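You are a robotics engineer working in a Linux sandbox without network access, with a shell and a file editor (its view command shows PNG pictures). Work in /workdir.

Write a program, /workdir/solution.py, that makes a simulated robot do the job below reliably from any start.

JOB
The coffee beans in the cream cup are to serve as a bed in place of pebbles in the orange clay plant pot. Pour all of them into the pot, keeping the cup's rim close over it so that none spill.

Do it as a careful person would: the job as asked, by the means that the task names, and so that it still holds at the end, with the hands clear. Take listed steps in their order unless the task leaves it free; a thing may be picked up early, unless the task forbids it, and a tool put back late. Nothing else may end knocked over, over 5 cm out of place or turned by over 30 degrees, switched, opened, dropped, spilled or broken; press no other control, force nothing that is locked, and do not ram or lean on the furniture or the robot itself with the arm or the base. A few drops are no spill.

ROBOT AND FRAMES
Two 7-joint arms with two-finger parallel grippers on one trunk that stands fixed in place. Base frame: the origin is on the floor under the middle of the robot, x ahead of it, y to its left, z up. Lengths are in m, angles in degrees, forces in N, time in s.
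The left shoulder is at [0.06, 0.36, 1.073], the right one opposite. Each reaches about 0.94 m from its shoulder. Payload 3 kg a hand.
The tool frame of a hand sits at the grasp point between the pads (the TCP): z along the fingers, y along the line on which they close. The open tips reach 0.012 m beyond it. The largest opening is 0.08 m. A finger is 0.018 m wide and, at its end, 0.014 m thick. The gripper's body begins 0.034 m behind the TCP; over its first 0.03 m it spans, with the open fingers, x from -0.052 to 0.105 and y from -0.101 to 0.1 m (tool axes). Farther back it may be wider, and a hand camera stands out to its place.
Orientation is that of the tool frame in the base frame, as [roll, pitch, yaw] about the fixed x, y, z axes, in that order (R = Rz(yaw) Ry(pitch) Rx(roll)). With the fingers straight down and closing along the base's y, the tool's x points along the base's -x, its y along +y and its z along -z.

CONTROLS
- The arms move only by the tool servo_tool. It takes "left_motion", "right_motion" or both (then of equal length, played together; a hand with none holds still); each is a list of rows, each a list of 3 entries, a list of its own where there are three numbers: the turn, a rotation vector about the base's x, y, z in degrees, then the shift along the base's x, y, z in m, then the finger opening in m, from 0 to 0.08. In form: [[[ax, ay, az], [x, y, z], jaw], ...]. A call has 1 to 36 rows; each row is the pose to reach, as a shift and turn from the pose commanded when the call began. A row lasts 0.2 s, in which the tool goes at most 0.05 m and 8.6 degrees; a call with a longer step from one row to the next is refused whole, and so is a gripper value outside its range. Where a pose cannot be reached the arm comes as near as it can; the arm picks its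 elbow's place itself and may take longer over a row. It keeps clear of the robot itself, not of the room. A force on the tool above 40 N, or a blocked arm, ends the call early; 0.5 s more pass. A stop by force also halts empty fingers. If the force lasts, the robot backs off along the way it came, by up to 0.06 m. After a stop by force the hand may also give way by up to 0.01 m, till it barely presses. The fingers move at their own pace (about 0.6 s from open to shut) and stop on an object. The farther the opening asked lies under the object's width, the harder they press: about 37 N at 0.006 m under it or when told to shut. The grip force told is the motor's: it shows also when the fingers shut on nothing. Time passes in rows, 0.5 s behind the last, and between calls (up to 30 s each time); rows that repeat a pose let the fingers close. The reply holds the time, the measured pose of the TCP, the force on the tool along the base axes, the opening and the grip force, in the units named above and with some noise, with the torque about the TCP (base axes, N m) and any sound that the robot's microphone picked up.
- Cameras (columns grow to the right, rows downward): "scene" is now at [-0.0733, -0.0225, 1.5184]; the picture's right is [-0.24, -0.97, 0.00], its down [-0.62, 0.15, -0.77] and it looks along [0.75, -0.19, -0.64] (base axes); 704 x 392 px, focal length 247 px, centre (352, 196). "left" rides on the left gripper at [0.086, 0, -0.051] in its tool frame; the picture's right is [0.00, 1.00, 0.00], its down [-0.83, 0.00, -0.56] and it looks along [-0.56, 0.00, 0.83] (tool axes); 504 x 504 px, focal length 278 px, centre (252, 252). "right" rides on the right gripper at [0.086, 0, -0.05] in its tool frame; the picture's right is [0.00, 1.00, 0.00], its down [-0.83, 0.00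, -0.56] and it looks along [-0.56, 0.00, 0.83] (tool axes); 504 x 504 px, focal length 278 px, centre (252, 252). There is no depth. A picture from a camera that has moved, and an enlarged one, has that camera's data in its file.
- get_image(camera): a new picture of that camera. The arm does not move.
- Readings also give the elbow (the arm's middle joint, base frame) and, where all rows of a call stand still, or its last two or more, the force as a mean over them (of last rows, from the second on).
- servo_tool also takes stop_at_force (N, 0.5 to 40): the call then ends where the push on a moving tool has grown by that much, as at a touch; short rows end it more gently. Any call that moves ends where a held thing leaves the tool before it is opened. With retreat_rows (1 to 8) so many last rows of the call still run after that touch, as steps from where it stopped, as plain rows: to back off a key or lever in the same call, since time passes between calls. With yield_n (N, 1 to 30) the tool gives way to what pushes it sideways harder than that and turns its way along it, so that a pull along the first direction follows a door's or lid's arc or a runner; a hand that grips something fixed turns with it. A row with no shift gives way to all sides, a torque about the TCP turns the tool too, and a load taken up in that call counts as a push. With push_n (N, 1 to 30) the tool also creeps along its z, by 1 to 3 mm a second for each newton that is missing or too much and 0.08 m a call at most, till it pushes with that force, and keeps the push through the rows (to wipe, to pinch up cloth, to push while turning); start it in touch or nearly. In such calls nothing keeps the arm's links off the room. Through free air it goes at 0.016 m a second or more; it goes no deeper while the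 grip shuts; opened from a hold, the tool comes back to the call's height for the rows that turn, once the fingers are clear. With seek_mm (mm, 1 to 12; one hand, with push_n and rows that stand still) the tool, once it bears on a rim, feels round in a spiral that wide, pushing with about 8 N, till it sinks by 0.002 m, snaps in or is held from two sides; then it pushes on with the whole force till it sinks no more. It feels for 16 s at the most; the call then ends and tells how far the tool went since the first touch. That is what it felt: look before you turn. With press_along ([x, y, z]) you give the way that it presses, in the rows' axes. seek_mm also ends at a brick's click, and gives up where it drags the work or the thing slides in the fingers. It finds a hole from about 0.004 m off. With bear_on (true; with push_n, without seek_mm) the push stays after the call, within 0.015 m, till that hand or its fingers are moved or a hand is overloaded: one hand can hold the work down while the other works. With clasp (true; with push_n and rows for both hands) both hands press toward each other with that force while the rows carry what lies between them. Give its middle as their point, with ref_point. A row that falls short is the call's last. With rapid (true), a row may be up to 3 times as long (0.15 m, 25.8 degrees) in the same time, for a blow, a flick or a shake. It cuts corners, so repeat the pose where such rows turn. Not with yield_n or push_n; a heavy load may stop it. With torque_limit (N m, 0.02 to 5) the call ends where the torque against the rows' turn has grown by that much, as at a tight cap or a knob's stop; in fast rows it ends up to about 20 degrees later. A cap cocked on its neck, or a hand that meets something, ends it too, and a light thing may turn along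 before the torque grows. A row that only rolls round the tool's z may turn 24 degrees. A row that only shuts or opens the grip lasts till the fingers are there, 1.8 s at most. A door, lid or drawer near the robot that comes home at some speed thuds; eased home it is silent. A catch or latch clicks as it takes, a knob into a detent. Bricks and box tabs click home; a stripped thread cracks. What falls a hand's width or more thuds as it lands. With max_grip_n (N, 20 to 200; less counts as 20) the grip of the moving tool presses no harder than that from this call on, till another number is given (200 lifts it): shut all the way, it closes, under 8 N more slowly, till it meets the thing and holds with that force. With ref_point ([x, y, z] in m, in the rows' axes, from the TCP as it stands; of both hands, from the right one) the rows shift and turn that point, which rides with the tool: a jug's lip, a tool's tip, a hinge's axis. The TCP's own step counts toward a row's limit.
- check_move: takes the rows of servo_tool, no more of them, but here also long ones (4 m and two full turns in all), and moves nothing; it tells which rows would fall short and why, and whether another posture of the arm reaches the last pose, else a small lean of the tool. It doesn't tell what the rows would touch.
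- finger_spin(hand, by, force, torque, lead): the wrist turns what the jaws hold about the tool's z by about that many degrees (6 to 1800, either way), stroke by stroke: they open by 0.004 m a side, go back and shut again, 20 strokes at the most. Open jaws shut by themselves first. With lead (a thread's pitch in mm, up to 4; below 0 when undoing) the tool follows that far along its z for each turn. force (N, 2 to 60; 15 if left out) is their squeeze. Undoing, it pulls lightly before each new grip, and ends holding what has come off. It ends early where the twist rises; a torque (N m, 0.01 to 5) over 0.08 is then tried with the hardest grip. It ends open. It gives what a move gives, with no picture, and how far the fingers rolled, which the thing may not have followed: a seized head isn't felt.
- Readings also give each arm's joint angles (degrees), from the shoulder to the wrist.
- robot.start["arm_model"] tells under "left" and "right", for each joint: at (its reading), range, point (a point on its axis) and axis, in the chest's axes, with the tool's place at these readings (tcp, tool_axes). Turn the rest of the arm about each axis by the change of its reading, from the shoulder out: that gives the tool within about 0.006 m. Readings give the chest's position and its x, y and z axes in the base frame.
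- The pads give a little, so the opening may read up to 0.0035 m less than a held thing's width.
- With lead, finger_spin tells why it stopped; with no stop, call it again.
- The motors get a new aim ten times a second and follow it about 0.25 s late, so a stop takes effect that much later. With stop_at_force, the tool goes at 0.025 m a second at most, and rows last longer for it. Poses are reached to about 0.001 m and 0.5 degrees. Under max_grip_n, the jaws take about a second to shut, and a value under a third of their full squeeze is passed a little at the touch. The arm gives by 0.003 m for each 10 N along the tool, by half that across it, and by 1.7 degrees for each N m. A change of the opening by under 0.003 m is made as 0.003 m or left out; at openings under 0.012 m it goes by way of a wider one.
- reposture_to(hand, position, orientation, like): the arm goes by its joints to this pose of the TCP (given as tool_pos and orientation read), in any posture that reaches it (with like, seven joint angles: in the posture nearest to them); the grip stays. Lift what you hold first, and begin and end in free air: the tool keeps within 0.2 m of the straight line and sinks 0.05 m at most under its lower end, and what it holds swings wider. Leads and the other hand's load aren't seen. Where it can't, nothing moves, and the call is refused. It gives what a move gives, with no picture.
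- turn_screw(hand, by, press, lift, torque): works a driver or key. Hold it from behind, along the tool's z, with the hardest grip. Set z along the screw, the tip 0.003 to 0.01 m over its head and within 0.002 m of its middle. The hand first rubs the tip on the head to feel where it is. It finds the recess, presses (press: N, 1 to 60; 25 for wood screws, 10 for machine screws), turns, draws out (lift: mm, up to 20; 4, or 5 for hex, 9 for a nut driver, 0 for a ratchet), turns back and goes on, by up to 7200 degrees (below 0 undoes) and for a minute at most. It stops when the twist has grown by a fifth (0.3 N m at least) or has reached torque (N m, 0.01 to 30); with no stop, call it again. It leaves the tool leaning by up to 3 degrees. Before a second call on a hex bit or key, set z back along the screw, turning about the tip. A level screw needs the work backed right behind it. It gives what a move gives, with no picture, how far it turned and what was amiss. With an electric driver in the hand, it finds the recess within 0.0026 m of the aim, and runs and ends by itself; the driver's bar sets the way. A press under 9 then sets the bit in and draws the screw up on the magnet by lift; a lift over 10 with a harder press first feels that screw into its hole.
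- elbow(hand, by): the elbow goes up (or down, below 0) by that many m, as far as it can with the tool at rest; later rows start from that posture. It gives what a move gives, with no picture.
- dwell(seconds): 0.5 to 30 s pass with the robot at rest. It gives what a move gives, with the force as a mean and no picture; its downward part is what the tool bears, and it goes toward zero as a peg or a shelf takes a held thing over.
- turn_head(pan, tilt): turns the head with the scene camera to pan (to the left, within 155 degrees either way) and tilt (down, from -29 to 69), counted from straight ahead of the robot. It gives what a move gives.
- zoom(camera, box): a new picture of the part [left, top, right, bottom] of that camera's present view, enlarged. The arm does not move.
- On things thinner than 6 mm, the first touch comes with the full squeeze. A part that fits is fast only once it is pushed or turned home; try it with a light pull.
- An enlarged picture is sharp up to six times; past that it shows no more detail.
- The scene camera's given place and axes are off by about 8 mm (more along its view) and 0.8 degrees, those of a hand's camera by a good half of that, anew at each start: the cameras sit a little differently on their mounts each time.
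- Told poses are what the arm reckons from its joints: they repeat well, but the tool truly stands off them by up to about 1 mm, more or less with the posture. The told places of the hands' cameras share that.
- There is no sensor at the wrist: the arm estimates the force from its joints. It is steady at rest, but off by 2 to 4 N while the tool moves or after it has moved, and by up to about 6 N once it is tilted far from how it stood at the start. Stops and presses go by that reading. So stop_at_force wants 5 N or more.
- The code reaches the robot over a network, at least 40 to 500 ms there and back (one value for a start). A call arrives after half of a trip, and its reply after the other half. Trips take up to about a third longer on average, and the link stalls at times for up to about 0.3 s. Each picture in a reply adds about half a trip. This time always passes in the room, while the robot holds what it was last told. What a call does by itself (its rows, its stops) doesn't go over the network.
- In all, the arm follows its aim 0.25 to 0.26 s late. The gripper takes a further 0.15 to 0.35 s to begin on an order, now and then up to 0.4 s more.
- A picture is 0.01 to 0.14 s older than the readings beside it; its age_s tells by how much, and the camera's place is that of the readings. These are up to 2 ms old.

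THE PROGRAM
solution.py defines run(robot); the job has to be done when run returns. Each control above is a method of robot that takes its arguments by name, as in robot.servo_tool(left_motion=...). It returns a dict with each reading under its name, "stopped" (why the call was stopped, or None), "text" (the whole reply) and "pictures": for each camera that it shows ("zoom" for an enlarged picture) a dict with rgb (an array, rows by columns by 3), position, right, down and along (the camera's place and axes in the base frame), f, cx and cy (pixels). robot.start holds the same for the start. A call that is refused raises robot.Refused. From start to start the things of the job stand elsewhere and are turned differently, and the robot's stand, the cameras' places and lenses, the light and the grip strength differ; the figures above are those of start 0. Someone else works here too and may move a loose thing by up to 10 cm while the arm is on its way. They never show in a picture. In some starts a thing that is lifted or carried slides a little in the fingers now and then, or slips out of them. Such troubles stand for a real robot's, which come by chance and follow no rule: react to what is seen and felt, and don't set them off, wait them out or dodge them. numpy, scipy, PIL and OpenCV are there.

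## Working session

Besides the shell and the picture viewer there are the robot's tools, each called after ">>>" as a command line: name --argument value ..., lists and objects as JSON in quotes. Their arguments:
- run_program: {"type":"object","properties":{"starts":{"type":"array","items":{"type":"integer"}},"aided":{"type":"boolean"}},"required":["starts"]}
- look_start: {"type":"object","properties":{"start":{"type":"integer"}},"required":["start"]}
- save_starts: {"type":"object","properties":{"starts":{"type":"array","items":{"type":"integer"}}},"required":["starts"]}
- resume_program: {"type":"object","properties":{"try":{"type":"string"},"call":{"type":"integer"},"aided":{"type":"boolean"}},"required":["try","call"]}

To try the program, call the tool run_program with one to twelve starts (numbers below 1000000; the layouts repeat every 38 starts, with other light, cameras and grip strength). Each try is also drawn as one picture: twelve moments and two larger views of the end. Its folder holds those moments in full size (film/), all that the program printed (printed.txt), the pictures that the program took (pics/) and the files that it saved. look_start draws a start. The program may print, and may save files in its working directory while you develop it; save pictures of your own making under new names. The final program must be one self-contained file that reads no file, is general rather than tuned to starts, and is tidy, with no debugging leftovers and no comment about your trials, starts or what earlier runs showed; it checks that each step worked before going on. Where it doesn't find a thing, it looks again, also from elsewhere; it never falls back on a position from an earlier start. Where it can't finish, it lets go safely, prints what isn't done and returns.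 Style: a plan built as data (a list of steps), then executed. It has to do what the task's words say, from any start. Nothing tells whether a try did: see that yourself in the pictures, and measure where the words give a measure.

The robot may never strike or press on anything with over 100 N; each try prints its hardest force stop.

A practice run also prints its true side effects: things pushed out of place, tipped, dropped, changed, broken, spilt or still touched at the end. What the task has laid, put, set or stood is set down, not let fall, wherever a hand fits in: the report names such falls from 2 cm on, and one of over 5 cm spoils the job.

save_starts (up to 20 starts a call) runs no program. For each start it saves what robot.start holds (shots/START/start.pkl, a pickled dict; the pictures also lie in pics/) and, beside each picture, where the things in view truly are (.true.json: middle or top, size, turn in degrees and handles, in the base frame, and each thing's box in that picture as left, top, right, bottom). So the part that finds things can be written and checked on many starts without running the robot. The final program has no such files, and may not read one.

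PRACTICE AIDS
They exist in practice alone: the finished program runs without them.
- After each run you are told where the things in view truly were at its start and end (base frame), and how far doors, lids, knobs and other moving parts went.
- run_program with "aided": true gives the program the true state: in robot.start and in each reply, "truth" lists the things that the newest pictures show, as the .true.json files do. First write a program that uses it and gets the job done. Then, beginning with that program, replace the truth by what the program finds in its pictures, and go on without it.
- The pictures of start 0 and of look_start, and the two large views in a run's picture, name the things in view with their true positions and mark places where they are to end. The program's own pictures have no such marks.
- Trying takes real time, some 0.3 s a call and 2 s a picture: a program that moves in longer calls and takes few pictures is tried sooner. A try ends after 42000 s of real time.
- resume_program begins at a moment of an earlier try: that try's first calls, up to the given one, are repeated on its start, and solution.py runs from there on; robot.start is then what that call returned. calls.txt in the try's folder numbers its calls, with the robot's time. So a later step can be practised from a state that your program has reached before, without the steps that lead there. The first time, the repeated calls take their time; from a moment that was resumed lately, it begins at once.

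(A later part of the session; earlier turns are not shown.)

View /workdir/v/l0.png

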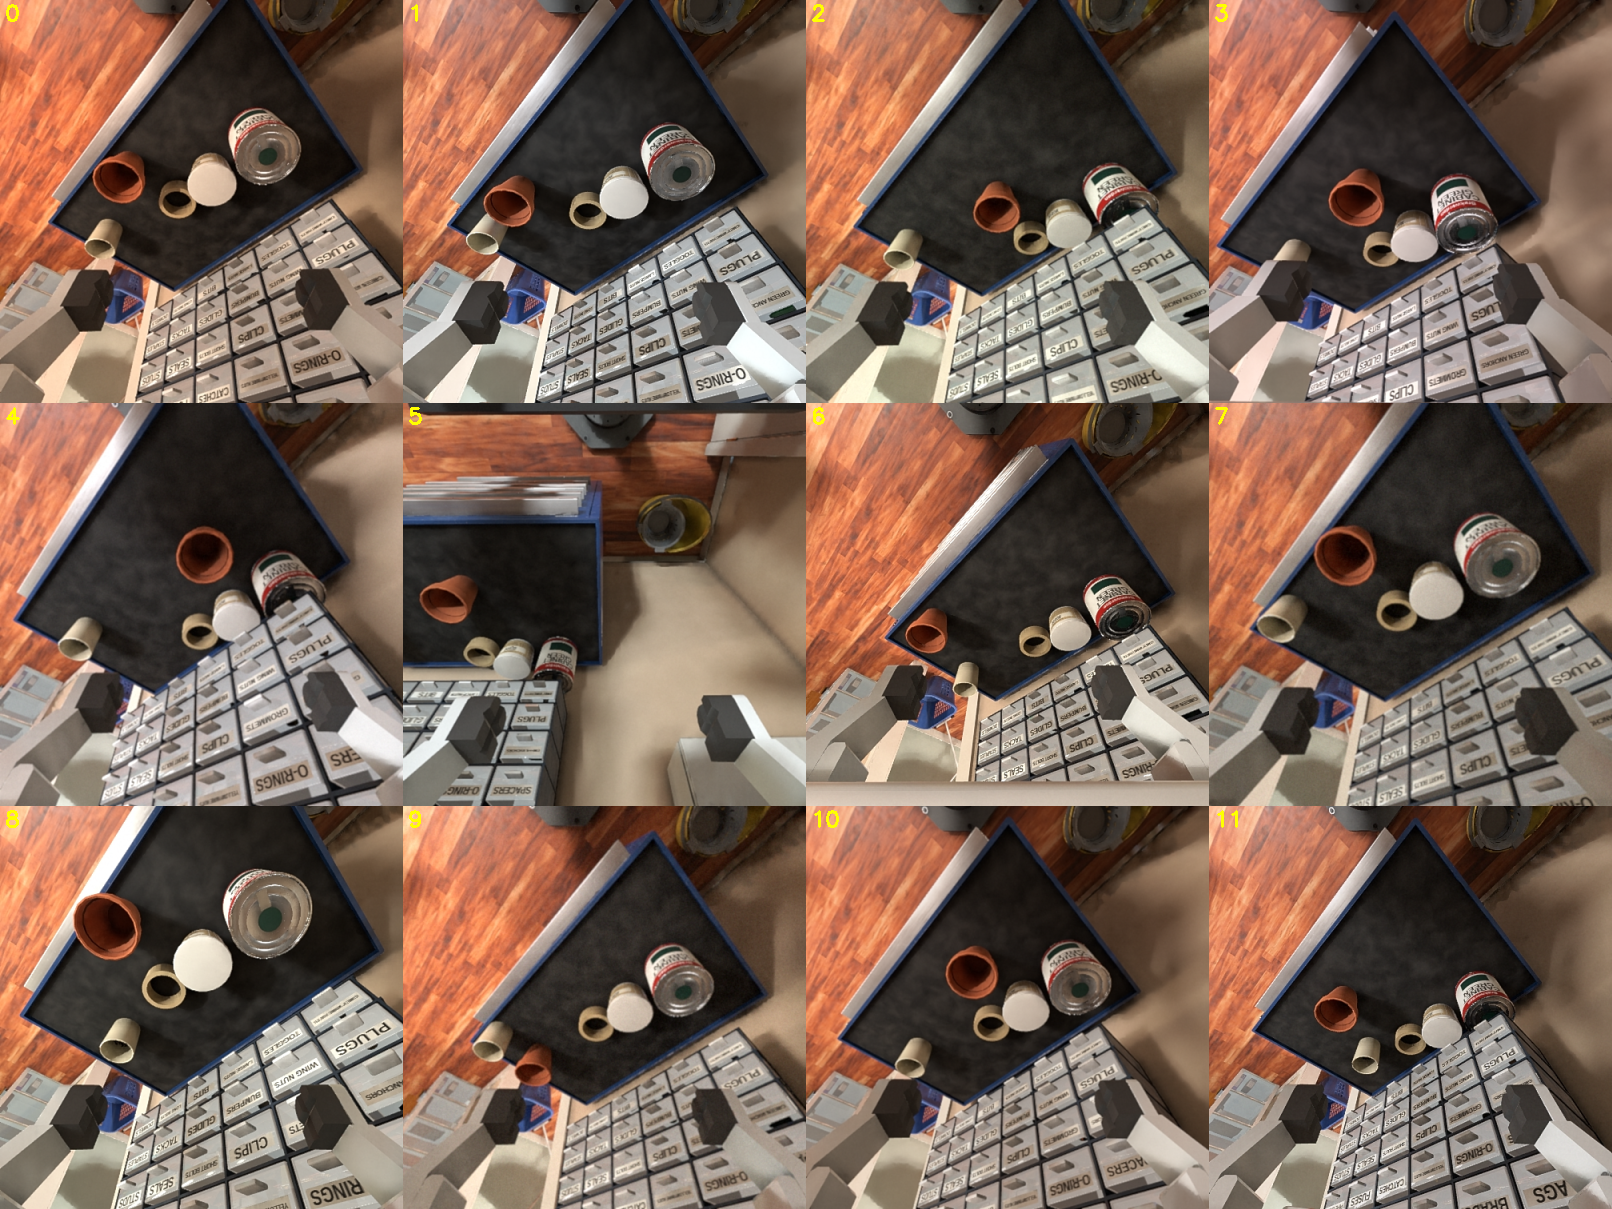

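View /workdir/v/s0.png

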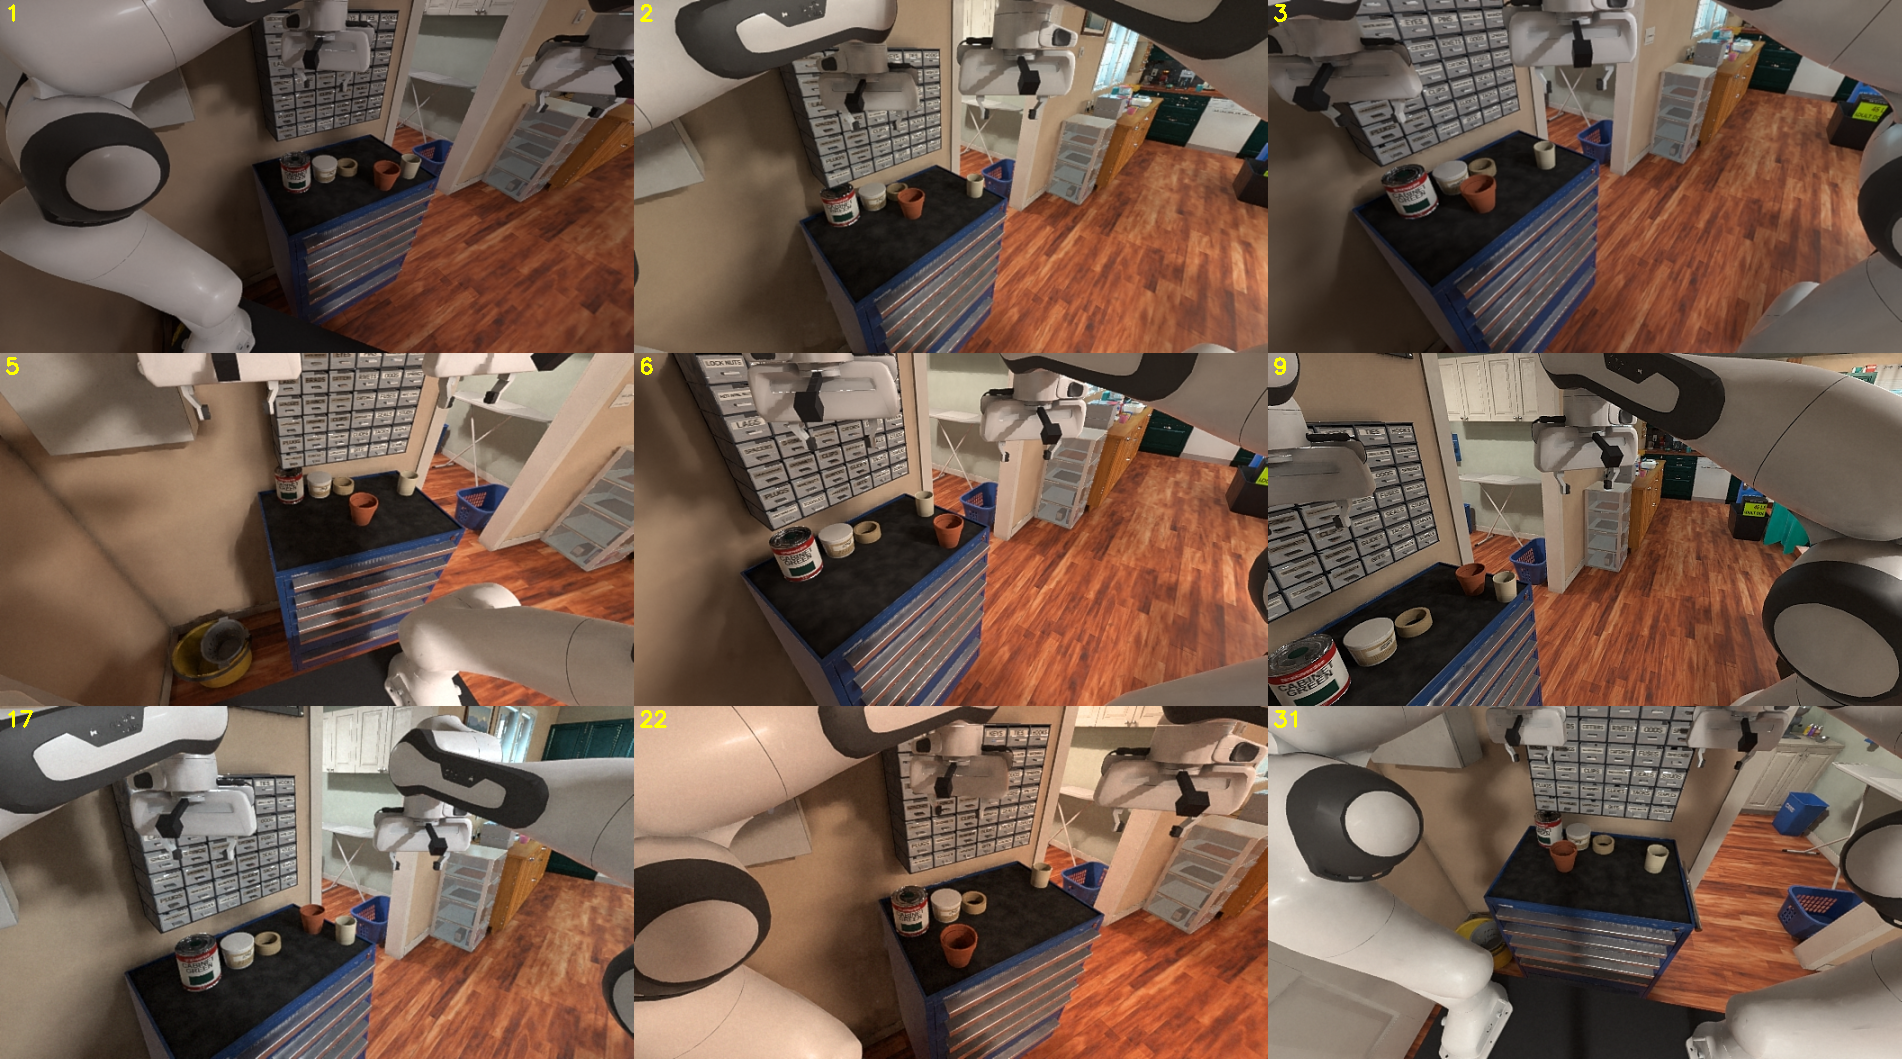

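```bash
cd /workdir; cat > solution.py <<'E'
import numpy as np, pickle
from scipy.spatial.transform import Rotation as Rot
def pose(r,h):
    return np.array(r[h+'_tool_pos']), Rot.from_euler('xyz',r[h+'_orientation'],degrees=True).as_matrix()
def goto(robot,r,h,p,R,jaw=0.08):
    p0,R0=pose(r,h)
    rv=Rot.from_matrix(R@R0.T).as_rotvec(degrees=True)
    n=int(max(np.linalg.norm(p-p0)/0.035,np.linalg.norm(rv)/7))+1
    rows=[[list(rv*(i+1)/n),list((p-p0)*(i+1)/n),jaw] for i in range(n)]
    return robot.servo_tool(**{h+'_motion':rows})
def run(robot):
    r=robot.start
    T={t['name']:t for t in r['truth']} if isinstance(r['truth'],list) else r['truth']
    print(T['coffee bean cup'])
    cup=np.array(T['coffee bean cup']['centre']);pot=np.array(T['clay pot']['centre'])
    p0,R0=pose(r,'right')
    r=goto(robot,r,'right',cup+[-0.06,0,0.16],R0)
    print(r.keys(), r['pictures'].keys()); print(r['text'])
    robot.get_image(camera='right')
    robot.zoom(camera='right',box=[170,170,334,334])
    r=goto(robot,r,'right',cup+[0.03,0,0.16],R0)
    robot.get_image(camera='right')
    r=goto(robot,r,'right',pot+[0.03,0,0.16],R0)
    robot.get_image(camera='right')
    s=robot.get_image(camera='scene')
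    print(s.keys())
    robot.zoom(camera='scene',box=[250,130,350,230])
    print(robot.check_move(right_motion=[[[0,0,0],[0.6,0,0],0.08],[[0,0,170],[0,0,0],0.08]]))
    print([a for a in dir(robot) if not a.startswith('_')])
E
```

```text
(no output)
```

>>> run_program --starts '[0]' --aided true

```text
start 0: the program ran to its end; ended at 6 s after 10 calls; force stops 0; side effects: none; picture: runs/003_start0/film.png
truly, at the start (base frame, m): coffee bean cup middle [0.791, -0.081, 1.0], turned 97.0 degrees; clay pot middle [0.592, 0.012, 1.004], turned -135.0 degrees; lags drawer middle [0.665, 0.422, 1.37], slid to 0.0 (shut 0.0, open 0.11); red wire nuts drawer middle [0.665, 0.422, 1.428], slid to 0.0 (shut 0.0, open 0.11); brads drawer middle [0.724, 0.362, 1.37], slid to 0.0 (shut 0.0, open 0.11); spacers drawer middle [0.665, 0.422, 1.312], slid to 0.0 (shut 0.0, open 0.11); lock nuts drawer middle [0.665, 0.422, 1.486], slid to 0.0 (shut 0.0, open 0.11); o-rings drawer middle [0.724, 0.362, 1.312], slid to 0.0 (shut 0.0, open 0.11); green anchors drawer middle [0.665, 0.422, 1.254], slid to 0.0 (shut 0.0, open 0.11); cotters drawer middle [0.784, 0.303, 1.37], slid to 0.0 (shut 0.0, open 0.11); grommets drawer middle [0.724, 0.362, 1.254], slid to -0.0 (shut 0.0, open 0.11); yellow wire nuts drawer middle [0.784, 0.303, 1.312], slid to 0.0 (shut 0.0, open 0.11); plugs drawer middle [0.665, 0.422, 1.196], slid to 0.0 (shut 0.0, open 0.11); clips drawer middle [0.784, 0.303, 1.254], slid to 0.0 (shut 0.0, open 0.11); wing nuts drawer middle [0.724, 0.362, 1.196], slid to 0.0 (shut 0.0, open 0.11); wall anchor middle [0.686, 0.445, 1.247], turned -42.0 degrees
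truly, at the end (base frame, m): coffee bean cup middle [0.791, -0.081, 1.0], turned 97.0 degrees; clay pot middle [0.592, 0.012, 1.004], turned -135.0 degrees; edge banding middle [0.68, 0.12, 0.978], turned -71.0 degrees; wood putty tub middle [0.609, 0.202, 0.997], turned -38.0 degrees; top rolling tool chest drawer middle [0.612, 0.089, 0.872], slid to 0.0 (shut 0.0, open 0.375); driver bit middle [0.836, 0.225, 1.13], turned -40.0 degrees; bits drawer middle [0.843, 0.244, 1.138], slid to -0.0 (shut 0.0, open 0.11); glides drawer middle [0.843, 0.244, 1.196], slid to 0.0 (shut 0.0, open 0.11); lags drawer middle [0.665, 0.422, 1.37], slid to 0.0 (shut 0.0, open 0.11); red wire nuts drawer middle [0.665, 0.422, 1.428], slid to 0.0 (shut 0.0, open 0.11); door bumper middle [0.782, 0.297, 1.189], turned -47.0 degrees; brads drawer middle [0.724, 0.362, 1.37], slid to 0.0 (shut 0.0, open 0.11); long bolts drawer middle [0.903, 0.184, 1.138], slid to 0.0 (shut 0.0, open 0.11); tacks drawer middle [0.903, 0.184, 1.196], slid to 0.0 (shut 0.0, open 0.11); cabinet green can middle [0.521, 0.292, 1.022], turned -64.0 degrees; short bolts drawer middle [0.843, 0.244, 1.254], slid to 0.0 (shut 0.0, open 0.11)
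truly, parts that move: lags drawer slides from 0 (shut) to 110 (open) mm: 0 at the start, 0 to 0 on the way, 0 at the end; red wire nuts drawer slides from 0 (shut) to 110 (open) mm: 0 at the start, 0 to 0 on the way, 0 at the end; brads drawer slides from 0 (shut) to 110 (open) mm: 0 at the start, 0 to 0 on the way, 0 at the end; spacers drawer slides from 0 (shut) to 110 (open) mm: 0 at the start, 0 to 0 on the way, 0 at the end; lock nuts drawer slides from 0 (shut) to 110 (open) mm: 0 at the start, 0 to 0 on the way, 0 at the end; o-rings drawer slides from 0 (shut) to 110 (open) mm: 0 at the start, 0 to 0 on the way, 0 at the end; green anchors drawer slides from 0 (shut) to 110 (open) mm: 0 at the start, 0 to 0 on the way, 0 at the end; cotters drawer slides from 0 (shut) to 110 (open) mm: 0 at the start, 0 to 0 on the way, 0 at the end
e': [0.1, 0.098, 0.088], 'yaw': -135.0, 'tilt': 0, 'foot_top_z': [0.96, 1.048]}, {'name': 'edge banding', 'centre': [0.68, 0.12, 0.978], 'size': [0.09, 0.09, 0.036], 'yaw': -71.0, 'tilt': 0, 'foot_top_z': [0.96, 0.996]}, {'name': 'wood putty tub', 'centre': [0.609, 0.202, 0.997], 'size': [0.104, 0.104, 0.075], 'yaw': -38.0, 'tilt': 0, 'foot_top_z': [0.96, 1.035]}, {'name': 'top rolling tool chest drawer', 'centre': [0.612, 0.089, 0.872], 'handles': [[0.497, -0.026, 0.912]], 'moves': 'slides', 'axis': [-0.71, -0.71, 0.0], 'now': 0.0, 'shut_open': [0.0, 0.375]}, {'name': 'driver bit', 'centre': [0.836, 0.225, 1.13], 'size': [0.025, 0.007, 0.006], 'yaw': -40.0, 'tilt': 0, 'foot_top_z': [1.127, 1.133]}, {'name': 'bits drawer', 'centre': [0.843, 0.244, 1.138], 'handles': [[0.786, 0.186, 1.14]], 'moves': 'slides', 'axis': [-0.71, -0.71, 0.0], 'now': -0.0, 'shut_open': [0.0, 0.11]}, {'name': 'glides drawer', 'centre': [0.843, 0.244, 1.196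], 'handles': [[0.786, 0.186, 1.198]], 'moves': 'slides', 'axis': [-0.71, -0.71, 0.0], 'now': 0.0, 'shut_open': [0.0, 0.11]}, {'name': 'lags drawer', 'centre': [0.665, 0.422, 1.37], 'handles': [[0.607, 0.364, 1.372]], 'moves': 'slides', 'axis': [-0.71, -0.71, 0.0], 'now': 0.0, 'shut_open': [0.0, 0.11]}, {'name': 'red wire nuts drawer', 'centre': [0.665, 0.422, 1.428], 'handles': [[0.607, 0.364, 1.43]], 'moves': 'slides', 'axis': [-0.71, -0.71, 0.0], 'now': 0.0, 'shut_open': [0.0, 0.11]}, {'name': 'door bumper', 'centre': [0.782, 0.297, 1.189], 'size': [0.02, 0.02, 0.009], 'yaw': -47.0, 'tilt': 0, 'foot_top_z': [1.185, 1.194]}, {'name': 'brads drawer', 'centre': [0.724, 0.362, 1.37], 'handles': [[0.667, 0.305, 1.372]], 'moves': 'slides', 'axis': [-0.71, -0.71, 0.0], 'now': 0.0, 'shut_open': [0.0, 0.11]}, {'name': 'long bolts drawer', 'centre': [0.903, 0.184, 1.138], 'handles': [[0.845, 0.127, 1.14]], 'moves': 'slides', 'axis': [-0.71, -0.71, 0.0], 'now': 0.0, 'shut_open': [0.0, 0.11]}, {'name': 'tacks drawer', 'centre': [0.903, 0.184, 1.196], 'handles': [[0.845, 0.127, 1.198]], 'moves': 'slides', 'axis': [-0.71, -0.71, 0.0], 'now': 0.0, 'shut_open': [0.0, 0.11]}, {'name': 'cabinet green can', 'centre': [0.521, 0.292, 1.022], 'size': [0.108, 0.108, 0.125], 'yaw': -64.0, 'tilt': 0, 'foot_top_z': [0.96, 1.085]}, {'name': 'short bolts drawer', 'centre': [0.843, 0.244, 1.254], 'handles': [[0.786, 0.186, 1.256]], 'moves': 'slides', 'axis': [-0.71, -0.71, 0.0], 'now': 0.0, 'shut_open': [0.0, 0.11]}], 'pictures': {}}
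['Refused', 'start']
```

```bash
cd /workdir; ls runs/003_start0 runs/003_start0/*/; cut -c1-900 runs/003_start0/printed.txt; cat runs/003_start0/calls.txt | cut -c1-300
```

```text
runs/003_start0:
calls.txt
film
film.png
pics
printed.txt
solution.py

runs/003_start0/film/:
00_0s.png
01_0s.png
02_6s.png
03_6s.png
04_6s.png
05_6s.png
06_6s.png
07_6s.png
08_6s.png
09_6s.png
10_6s.png
11_6s.png

runs/003_start0/pics/:
000_left.json
000_left.png
000_right.json
000_right.png
000_scene.json
000_scene.png
002_right.json
002_right.png
003_zoom.json
003_zoom.png
005_right.json
005_right.png
008_right.json
008_right.png
009_scene.json
009_scene.png
010_zoom.json
010_zoom.png
{'name': 'coffee bean cup', 'centre': [0.791, -0.081, 1.0], 'size': [0.076, 0.074, 0.08], 'yaw': 97.0, 'tilt': 0, 'foot_top_z': [0.96, 1.04]}
dict_keys(['stopped', 'text', 'time_s', 'left_tool_pos', 'left_orientation', 'left_contact_force', 'left_torque', 'left_opening', 'left_gripper_force', 'left_joint angles', 'left_elbow', 'right_tool_pos', 'right_orientation', 'right_contact_force', 'right_torque', 'right_opening', 'right_gripper_force', 'right_joint angles', 'right_elbow', "right joints allow a turn about the tool's z of", 'chest position', 'chest axes', 'head pan, tilt', 'truth', 'pictures']) dict_keys([])
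time_s: 2.8
left_tool_pos: [0.4504, 0.1791, 1.393]
left_orientation: [-179.9, 0.1, 180.0]
left_contact_force: [-0.1, -1.8, 0.3]
left_torque: [0.06, 0.05, 0.11]
left_opening: 0.0799
left_gripper_force: 0.1
left_joint angles: [14.9, -14.0, 7.7, 85.4, 2.0, 108.4, 23.0]
left_elbow: [0.06, 0.349, 1.399]
right_tool_pos: [0.7307, -0.081, 1.1602]
right_orientation: [180.0, 0.0, -179.8]
right_contact_force: [-2.6, -1.8, 0.3]
right_torque: [0.11, -0.28, -0.08]
right_opening: 0.0799
right_gripper_force: 0.1
right_joint angles: [16.8, 37.6, 10.6, 51.1, -6.5, 91.7, 24.9]
right_elbow: [0.3021, -0.271, 1.274]
right joints allow a turn about the tool's z of: [100.0, -240.0]
chest position: [-0.0002, -0.0, 1.0729]
chest axes: [[1.0, 0.0, 0.0004], [0.0, 1.0, 0.0002], [-0.0004, -0.0002, 1.0]]
head pan, tilt: [-14.0, 39.5]
dict_keys(['stopped', 'text', 'taken', 'truth', 'pictures'])
{'stopped': None, 'text': 'right hand would fall short: row 1, 2 (row 1: the arm is stretched; short by 0.518 m and 0.0 degrees; another posture of the arm reaches the last pose)', 'right hand would fall short': 'row 1, 2 (row 1: the arm is stretched; short by 0.518 m and 0.0 degrees; another posture of the arm reaches the last pose)', 'truth': [{'name': 'coffee bean cup', 'centre': [0.791, -0.081, 1.0], 'size': [0.076, 0.074, 0.08], 'yaw': 97.0, 'tilt': 0, 'foot_top_z': [0.96, 1.04]}, {'name': 'clay pot', 'centre': [0.592, 0.012, 1.004], 'size': [0.1, 0.098, 0.088], 'yaw': -135.0, 'tilt': 0, 'foot_top_z': [0.96, 1.048]}, {'name': 'edge banding', 'centre': [0.68, 0.12, 0.978], 'size': [0.09, 0.09, 0.036], 'yaw': -71.0, 'tilt': 0, 'foot_top_z': [0.96, 0.996]}, {'name': 'wood putty tub', 'centre': [0.609, 0.202, 0.997], 'size': [0.104, 0.104, 0.075], 'yaw': -38.0, 'tilt': 0, 'foot_top_z': 
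['Refused', 'start']
1 2.8 s servo_tool
2 2.8 s get_image
3 2.9 s zoom
4 3.9 s servo_tool
5 4.0 s get_image
6 5.7 s servo_tool
7 5.8 s get_image
8 5.9 s get_image
9 5.9 s zoom
10 6.0 s check_move
```

View /workdir/runs/003_start0/film.png

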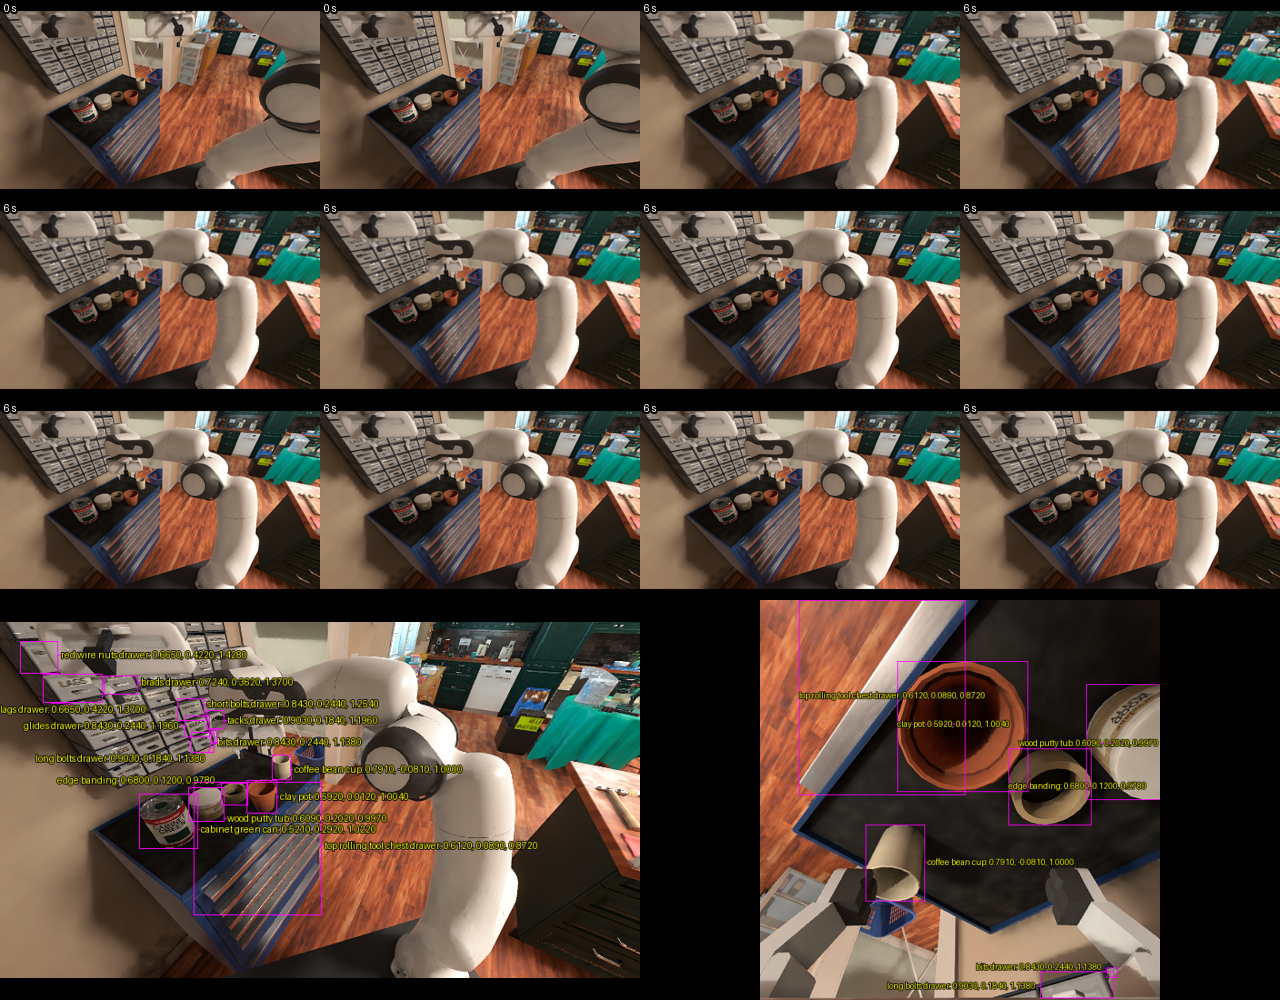

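```bash
cd /workdir; cat > cat.py <<'E'
import sys,cv2,numpy as np
out=sys.argv[1]; cols=int(sys.argv[2]); S=int(sys.argv[3]); ims=[]
for f in sys.argv[4:]:
    im=cv2.imread(f); k=S/max(im.shape[:2]); im=cv2.resize(im,None,fx=k,fy=k,interpolation=cv2.INTER_AREA if k<1 else cv2.INTER_CUBIC)
    cv2.putText(im,'/'.join(f.split('/')[-3::2])[-34:],(4,14),0,0.45,(0,255,255),1); ims.append(im)
H=max(i.shape[0] for i in ims);W=max(i.shape[1] for i in ims)
ims=[np.pad(i,((0,H-i.shape[0]),(0,W-i.shape[1]),(0,0))) for i in ims]
while len(ims)%cols: ims.append(ims[0]*0)
cv2.imwrite(out,np.vstack([np.hstack(ims[k:k+cols]) for k in range(0,len(ims),cols)]))
E
P=runs/003_start0/pics; python cat.py v/a.png 3 600 $P/002_right.png $P/003_zoom.png $P/005_right.png $P/008_right.png $P/009_scene.png $P/010_zoom.png; cat $P/003_zoom.json $P/010_zoom.json $P/005_right.json
```

```text
{"position": [0.6452, -0.0809, 1.2091], "right": [-0.0042, 1.0, 0.0002], "down": [0.8283, 0.0033, 0.5603], "along": [0.5603, 0.0025, -0.8283], "f": 852.9, "cx": 252.0, "cy": 252.0, "age_s": 0.044}{"position": [-0.0734, -0.0224, 1.5184], "right": [-0.241, -0.9705, 0.0], "down": [-0.6173, 0.1533, -0.7717], "along": [0.7489, -0.186, -0.636], "f": 967.4, "cx": 555.8, "cy": 258.7, "age_s": 0.031}{"position": [0.6647, -0.0814, 1.2094], "right": [-0.0028, 1.0, 0.001], "down": [0.8271, 0.0018, 0.5621], "along": [0.5621, 0.0023, -0.8271], "f": 277.5, "cx": 252.0, "cy": 252.0, "age_s": 0.029}
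```

View /workdir/v/a.png

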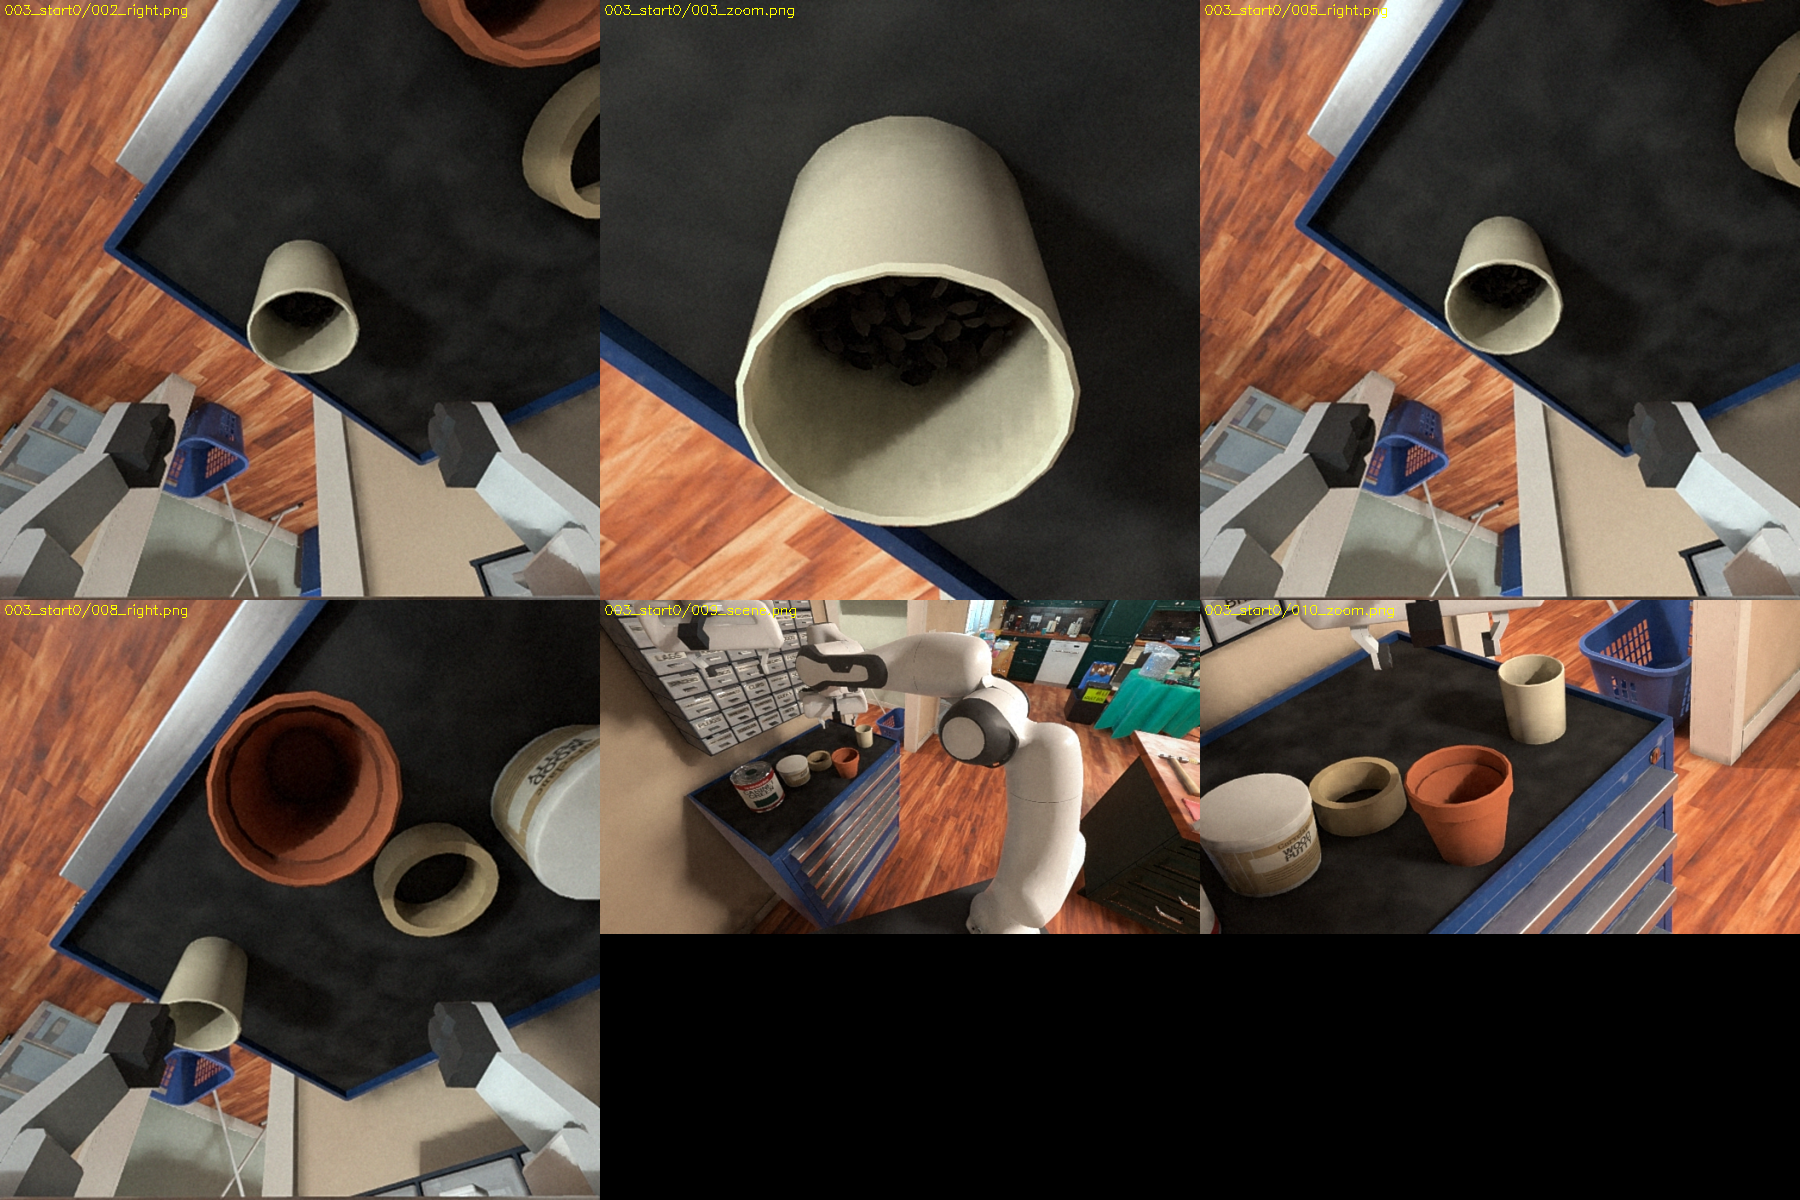

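```bash
cd /workdir; cat > kin.py <<'E'
import numpy as np
from scipy.spatial.transform import Rotation as Rot
def tool_R(heading,slant,roll=0):
    h,a=np.radians(heading),np.radians(slant)
    z=np.array([np.cos(a)*np.cos(h),np.cos(a)*np.sin(h),-np.sin(a)]); x=np.array([np.sin(a)*np.cos(h),np.sin(a)*np.sin(h),np.cos(a)])
    return np.stack([x,np.cross(z,x),z],1)@Rot.from_euler('z',roll,degrees=True).as_matrix()
class Arm:
    def __init__(s,start,h):
        m=start['arm_model'][h]; s.at=np.radians(m['at']); s.lo,s.hi=np.radians(m['range']).T
        c=np.array(start['chest position'])
        s.pt=np.array(m['point'])+c; s.ax=np.array(m['axis']); s.ax/=np.linalg.norm(s.ax,axis=1)[:,None]
        s.tcp=np.array(m['tcp'])+c; s.R0=Rot.from_matrix(np.array(m['tool_axes']).T).as_matrix()
    def fk(s,q):
        R=np.eye(3);t=np.zeros(3);P=[];A=[]
        for i in range(7):
            P.append(R@s.pt[i]+t);A.append(R@s.ax[i])
            Ri=Rot.from_rotvec(s.ax[i]*(q[i]-s.at[i])).as_matrix()
            t=t+R@(s.pt[i]-Ri@s.pt[i]);R=R@Ri
        p=R@s.tcp+t;P=np.array(P);A=np.array(A)
        J=np.vstack([np.cross(A,p-P).T,A.T])
        return p,R@s.R0,J,P
    def ik(s,q,p,R,n=60):
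        q=q.copy()
        for _ in range(n):
            p1,R1,J,_=s.fk(q); e=np.r_[p-p1,Rot.from_matrix(R@R1.T).as_rotvec()]
            d=J.T@np.linalg.solve(J@J.T+1e-4*np.eye(6),e); d*=min(1,0.3/max(abs(d).max(),1e-9)); q=np.clip(q+d,s.lo,s.hi)
        return q,np.linalg.norm(e)
E
cat kin.py > solution.py; cat >> solution.py <<'E'
import pickle
LOG=[]
def pose(r,h):
    return np.array(r[h+'_tool_pos']), Rot.from_euler('xyz',r[h+'_orientation'],degrees=True).as_matrix()
def goto(robot,r,h,p,R,jaw=0.08,split=1):
    p0,R0=pose(r,h)
    rv=Rot.from_matrix(R@R0.T).as_rotvec(degrees=True)/split; dp=(np.array(p)-p0)/split
    for k in range(split):
        n=int(max(np.linalg.norm(dp)/0.035,np.linalg.norm(rv)/7))+1
        rows=[[list(rv*(i+1)/n),list(dp*(i+1)/n),jaw] for i in range(n)]
        r=robot.servo_tool(**{h+'_motion':rows}); LOG.append((h,n,r))
        print(r['time_s'],n,r[h+'_tool_pos'],r[h+'_orientation'],r[h+'_joint angles'],r['stopped'])
    return r
def run(robot):
    r=robot.start; h='right'; A=Arm(r,h)
    p=np.array([0.5,-0.25,1.2]);R=tool_R(15,30)
    q,e=A.ik(np.radians([10,0,0,70,0,40,-180]),p,R);print(np.degrees(q),e)
    r=robot.reposture_to(hand=h,position=list(p),orientation=list(Rot.from_matrix(R).as_euler('xyz',degrees=True)),like=list(np.degrees(q)));print(r['text']);LOG.append((h,0,r))
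    robot.get_image(camera='right')
    r=goto(robot,r,h,p,R,split=3)
    r=goto(robot,r,h,[0.65,-0.25,1.15],R,split=5)
    r=goto(robot,r,h,[0.65,-0.25,1.15],tool_R(55,30),split=5)
    r=goto(robot,r,h,[0.5,-0.1,1.2],tool_R(90,0),split=5)
    robot.turn_head(pan=-12,tilt=28)
    robot.zoom(camera='scene',box=[270,130,470,260])
    r=goto(robot,r,h,[0.5,-0.1,1.2],tool_R(90,0,90),split=5)
    robot.zoom(camera='scene',box=[270,130,470,260])
    r=goto(robot,r,h,[0.5,-0.1,1.2],tool_R(90,60,90),split=5)
    robot.zoom(camera='scene',box=[270,100,470,260])
    r=goto(robot,r,h,[0.5,-0.1,1.2],tool_R(90,90,180),split=5)
    robot.zoom(camera='scene',box=[270,100,470,260])
    r=goto(robot,r,h,[0.65,-0.2,1.15],tool_R(10,20,130),split=8)
    r=goto(robot,r,h,[0.65,-0.2,1.15],tool_R(-40,20,130),split=8)
    r=goto(robot,r,h,[0.85,-0.3,1.15],tool_R(0,20,130),split=8)
    r=goto(robot,r,h,[0.97,-0.3,1.15],tool_R(0,20,130),split=8)
    r=goto(robot,r,h,[0.6,-0.3,1.15],tool_R(0,20,130),split=8)
    pickle.dump([(a,n,{k:v for k,v in x.items() if k!='pictures'}) for a,n,x in LOG],open('log.pkl','wb'))
E
```

```text
(no output)
```

>>> run_program --starts '[0]' --aided true

```text
start 0: the program ran to its end; ended at 75 s after 80 calls; force stops 0; side effects: none; picture: runs/004_start0/film.png
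truly, at the start (base frame, m): coffee bean cup middle [0.791, -0.081, 1.0], turned 97.0 degrees; clay pot middle [0.592, 0.012, 1.004], turned -135.0 degrees; lags drawer middle [0.665, 0.422, 1.37], slid to 0.0 (shut 0.0, open 0.11); red wire nuts drawer middle [0.665, 0.422, 1.428], slid to 0.0 (shut 0.0, open 0.11); brads drawer middle [0.724, 0.362, 1.37], slid to 0.0 (shut 0.0, open 0.11); spacers drawer middle [0.665, 0.422, 1.312], slid to 0.0 (shut 0.0, open 0.11); lock nuts drawer middle [0.665, 0.422, 1.486], slid to 0.0 (shut 0.0, open 0.11); o-rings drawer middle [0.724, 0.362, 1.312], slid to 0.0 (shut 0.0, open 0.11); green anchors drawer middle [0.665, 0.422, 1.254], slid to 0.0 (shut 0.0, open 0.11); cotters drawer middle [0.784, 0.303, 1.37], slid to 0.0 (shut 0.0, open 0.11); grommets drawer middle [0.724, 0.362, 1.254], slid to -0.0 (shut 0.0, open 0.11); yellow wire nuts drawer middle [0.784, 0.303, 1.312], slid to 0.0 (shut 0.0, open 0.11); plugs drawer middle [0.665, 0.422, 1.196], slid to 0.0 (shut 0.0, open 0.11); clips drawer middle [0.784, 0.303, 1.254], slid to 0.0 (shut 0.0, open 0.11); wing nuts drawer middle [0.724, 0.362, 1.196], slid to 0.0 (shut 0.0, open 0.11); wall anchor middle [0.686, 0.445, 1.247], turned -42.0 degrees
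truly, at the end (base frame, m): coffee bean cup middle [0.791, -0.081, 1.0], turned 97.0 degrees; clay pot middle [0.592, 0.012, 1.004], turned -135.0 degrees; lags drawer middle [0.665, 0.422, 1.37], slid to 0.0 (shut 0.0, open 0.11); red wire nuts drawer middle [0.665, 0.422, 1.428], slid to 0.0 (shut 0.0, open 0.11); brads drawer middle [0.724, 0.362, 1.37], slid to 0.0 (shut 0.0, open 0.11); spacers drawer middle [0.665, 0.422, 1.312], slid to 0.0 (shut 0.0, open 0.11); lock nuts drawer middle [0.665, 0.422, 1.486], slid to 0.0 (shut 0.0, open 0.11); o-rings drawer middle [0.724, 0.362, 1.312], slid to 0.0 (shut 0.0, open 0.11); green anchors drawer middle [0.665, 0.422, 1.254], slid to 0.0 (shut 0.0, open 0.11); cotters drawer middle [0.784, 0.303, 1.37], slid to 0.0 (shut 0.0, open 0.11); grommets drawer middle [0.724, 0.362, 1.254], slid to -0.0 (shut 0.0, open 0.11); yellow wire nuts drawer middle [0.784, 0.303, 1.312], slid to 0.0 (shut 0.0, open 0.11); plugs drawer middle [0.665, 0.422, 1.196], slid to 0.0 (shut 0.0, open 0.11); clips drawer middle [0.784, 0.303, 1.254], slid to 0.0 (shut 0.0, open 0.11); wing nuts drawer middle [0.724, 0.362, 1.196], slid to 0.0 (shut 0.0, open 0.11); wall anchor middle [0.686, 0.445, 1.247], turned -42.0 degrees
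truly, parts that move: lags drawer slides from 0 (shut) to 110 (open) mm: 0 at the start, 0 to 0 on the way, 0 at the end; red wire nuts drawer slides from 0 (shut) to 110 (open) mm: 0 at the start, 0 to 0 on the way, 0 at the end; brads drawer slides from 0 (shut) to 110 (open) mm: 0 at the start, 0 to 0 on the way, 0 at the end; spacers drawer slides from 0 (shut) to 110 (open) mm: 0 at the start, 0 to 0 on the way, 0 at the end; lock nuts drawer slides from 0 (shut) to 110 (open) mm: 0 at the start, 0 to 0 on the way, 0 at the end; o-rings drawer slides from 0 (shut) to 110 (open) mm: 0 at the start, 0 to 0 on the way, 0 at the end; green anchors drawer slides from 0 (shut) to 110 (open) mm: 0 at the start, 0 to 0 on the way, 0 at the end; cotters drawer slides from 0 (shut) to 110 (open) mm: 0 at the start, 0 to 0 on the way, 0 at the end
48.3, 1.5, -24.5, 120.3, -86.8, 53.2, 65.3] None
55.3 1 [0.6992, -0.2241, 1.1499] [-115.6, 37.4, -136.0] [45.5, 3.1, -26.6, 118.5, -91.1, 44.2, 64.9] None
56.0 1 [0.725, -0.2368, 1.1502] [-115.3, 36.9, -131.0] [42.5, 6.0, -28.4, 115.3, -94.9, 35.5, 64.5] None
56.8 1 [0.7502, -0.2493, 1.15] [-115.3, 36.9, -126.1] [39.2, 9.6, -30.0, 111.0, -98.9, 26.3, 65.6] None
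57.7 1 [0.7758, -0.2621, 1.1495] [-115.5, 36.8, -121.1] [35.4, 14.1, -31.1, 105.3, -103.2, 16.7, 67.7] None
58.6 1 [0.8007, -0.2749, 1.1497] [-115.5, 36.9, -116.3] [30.9, 19.2, -31.1, 97.9, -109.1, 7.6, 72.3] None
59.5 1 [0.8262, -0.2873, 1.1493] [-115.6, 36.8, -111.3] [23.8, 24.9, -27.8, 87.8, -118.7, -0.8, 80.2] None
60.4 1 [0.8509, -0.3003, 1.1496] [-115.6, 36.8, -106.4] [11.2, 30.0, -15.7, 76.7, -130.4, -6.1, 86.8] None
61.2 1 [0.8656, -0.2995, 1.1493] [-115.6, 36.8, -106.3] [14.4, 34.3, -22.1, 71.6, -124.1, -9.3, 84.3] None
62.1 1 [0.8812, -0.2993, 1.1501] [-115.5, 36.8, -106.3] [19.1, 40.1, -32.5, 65.4, -116.2, -14.2, 83.8] None
62.9 1 [0.8948, -0.3, 1.1508] [-115.6, 37.4, -106.4] [23.0, 48.9, -46.4, 55.6, -109.7, -21.4, 90.3] None
63.8 1 [0.9074, -0.2995, 1.1497] [-115.3, 37.1, -106.1] [19.8, 62.1, -62.2, 33.5, -109.8, -30.8, 111.2] None
64.6 1 [0.9077, -0.299, 1.1496] [-115.2, 37.1, -106.0] [19.8, 62.2, -62.1, 33.4, -109.7, -30.6, 111.1] None
65.4 1 [0.9086, -0.2983, 1.1488] [-115.1, 37.1, -105.9] [20.0, 62.6, -63.4, 33.6, -108.0, -30.7, 110.5] None
66.1 1 [0.9092, -0.2987, 1.1492] [-114.9, 37.2, -105.9] [21.2, 63.7, -68.4, 35.1, -101.5, -31.6, 108.2] None
66.9 1 [0.9103, -0.2989, 1.1493] [-114.6, 37.2, -105.6] [21.0, 64.1, -69.1, 34.6, -100.4, -31.7, 108.0] None
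68.1 2 [0.8722, -0.2986, 1.1493] [-115.0, 37.2, -105.9] [9.5, 33.9, -15.7, 72.8, -117.8, -6.9, 74.9] None
69.1 2 [0.8329, -0.2984, 1.1491] [-115.0, 37.3, -105.8] [1.4, 25.0, -1.9, 84.0, -133.9, -0.8, 84.6] None
70.1 2 [0.7934, -0.2983, 1.1497] [-115.0, 37.3, -105.8] [-3.0, 17.6, 4.4, 94.1, -142.1, 2.7, 91.3] None
71.0 2 [0.7552, -0.2992, 1.1493] [-115.0, 37.3, -105.9] [-5.9, 10.9, 8.1, 102.9, -148.0, 4.8, 97.5] None
72.0 2 [0.7158, -0.2994, 1.1491] [-115.0, 37.3, -105.9] [-7.2, 4.2, 10.0, 111.1, -152.6, 6.3, 103.0] None
72.9 2 [0.6774, -0.2993, 1.1494] [-115.4, 37.3, -106.0] [-7.1, -2.3, 10.3, 118.4, -155.7, 6.8, 107.5] None
73.9 2 [0.638, -0.2993, 1.1494] [-115.4, 37.3, -106.0] [-6.0, -9.0, 9.7, 125.7, -157.8, 7.3, 110.7] None
74.9 2 [0.6003, -0.299, 1.1495] [-115.4, 37.3, -106.0] [4.4, -15.5, -0.6, 133.0, -154.2, 8.3, 105.7] None
```

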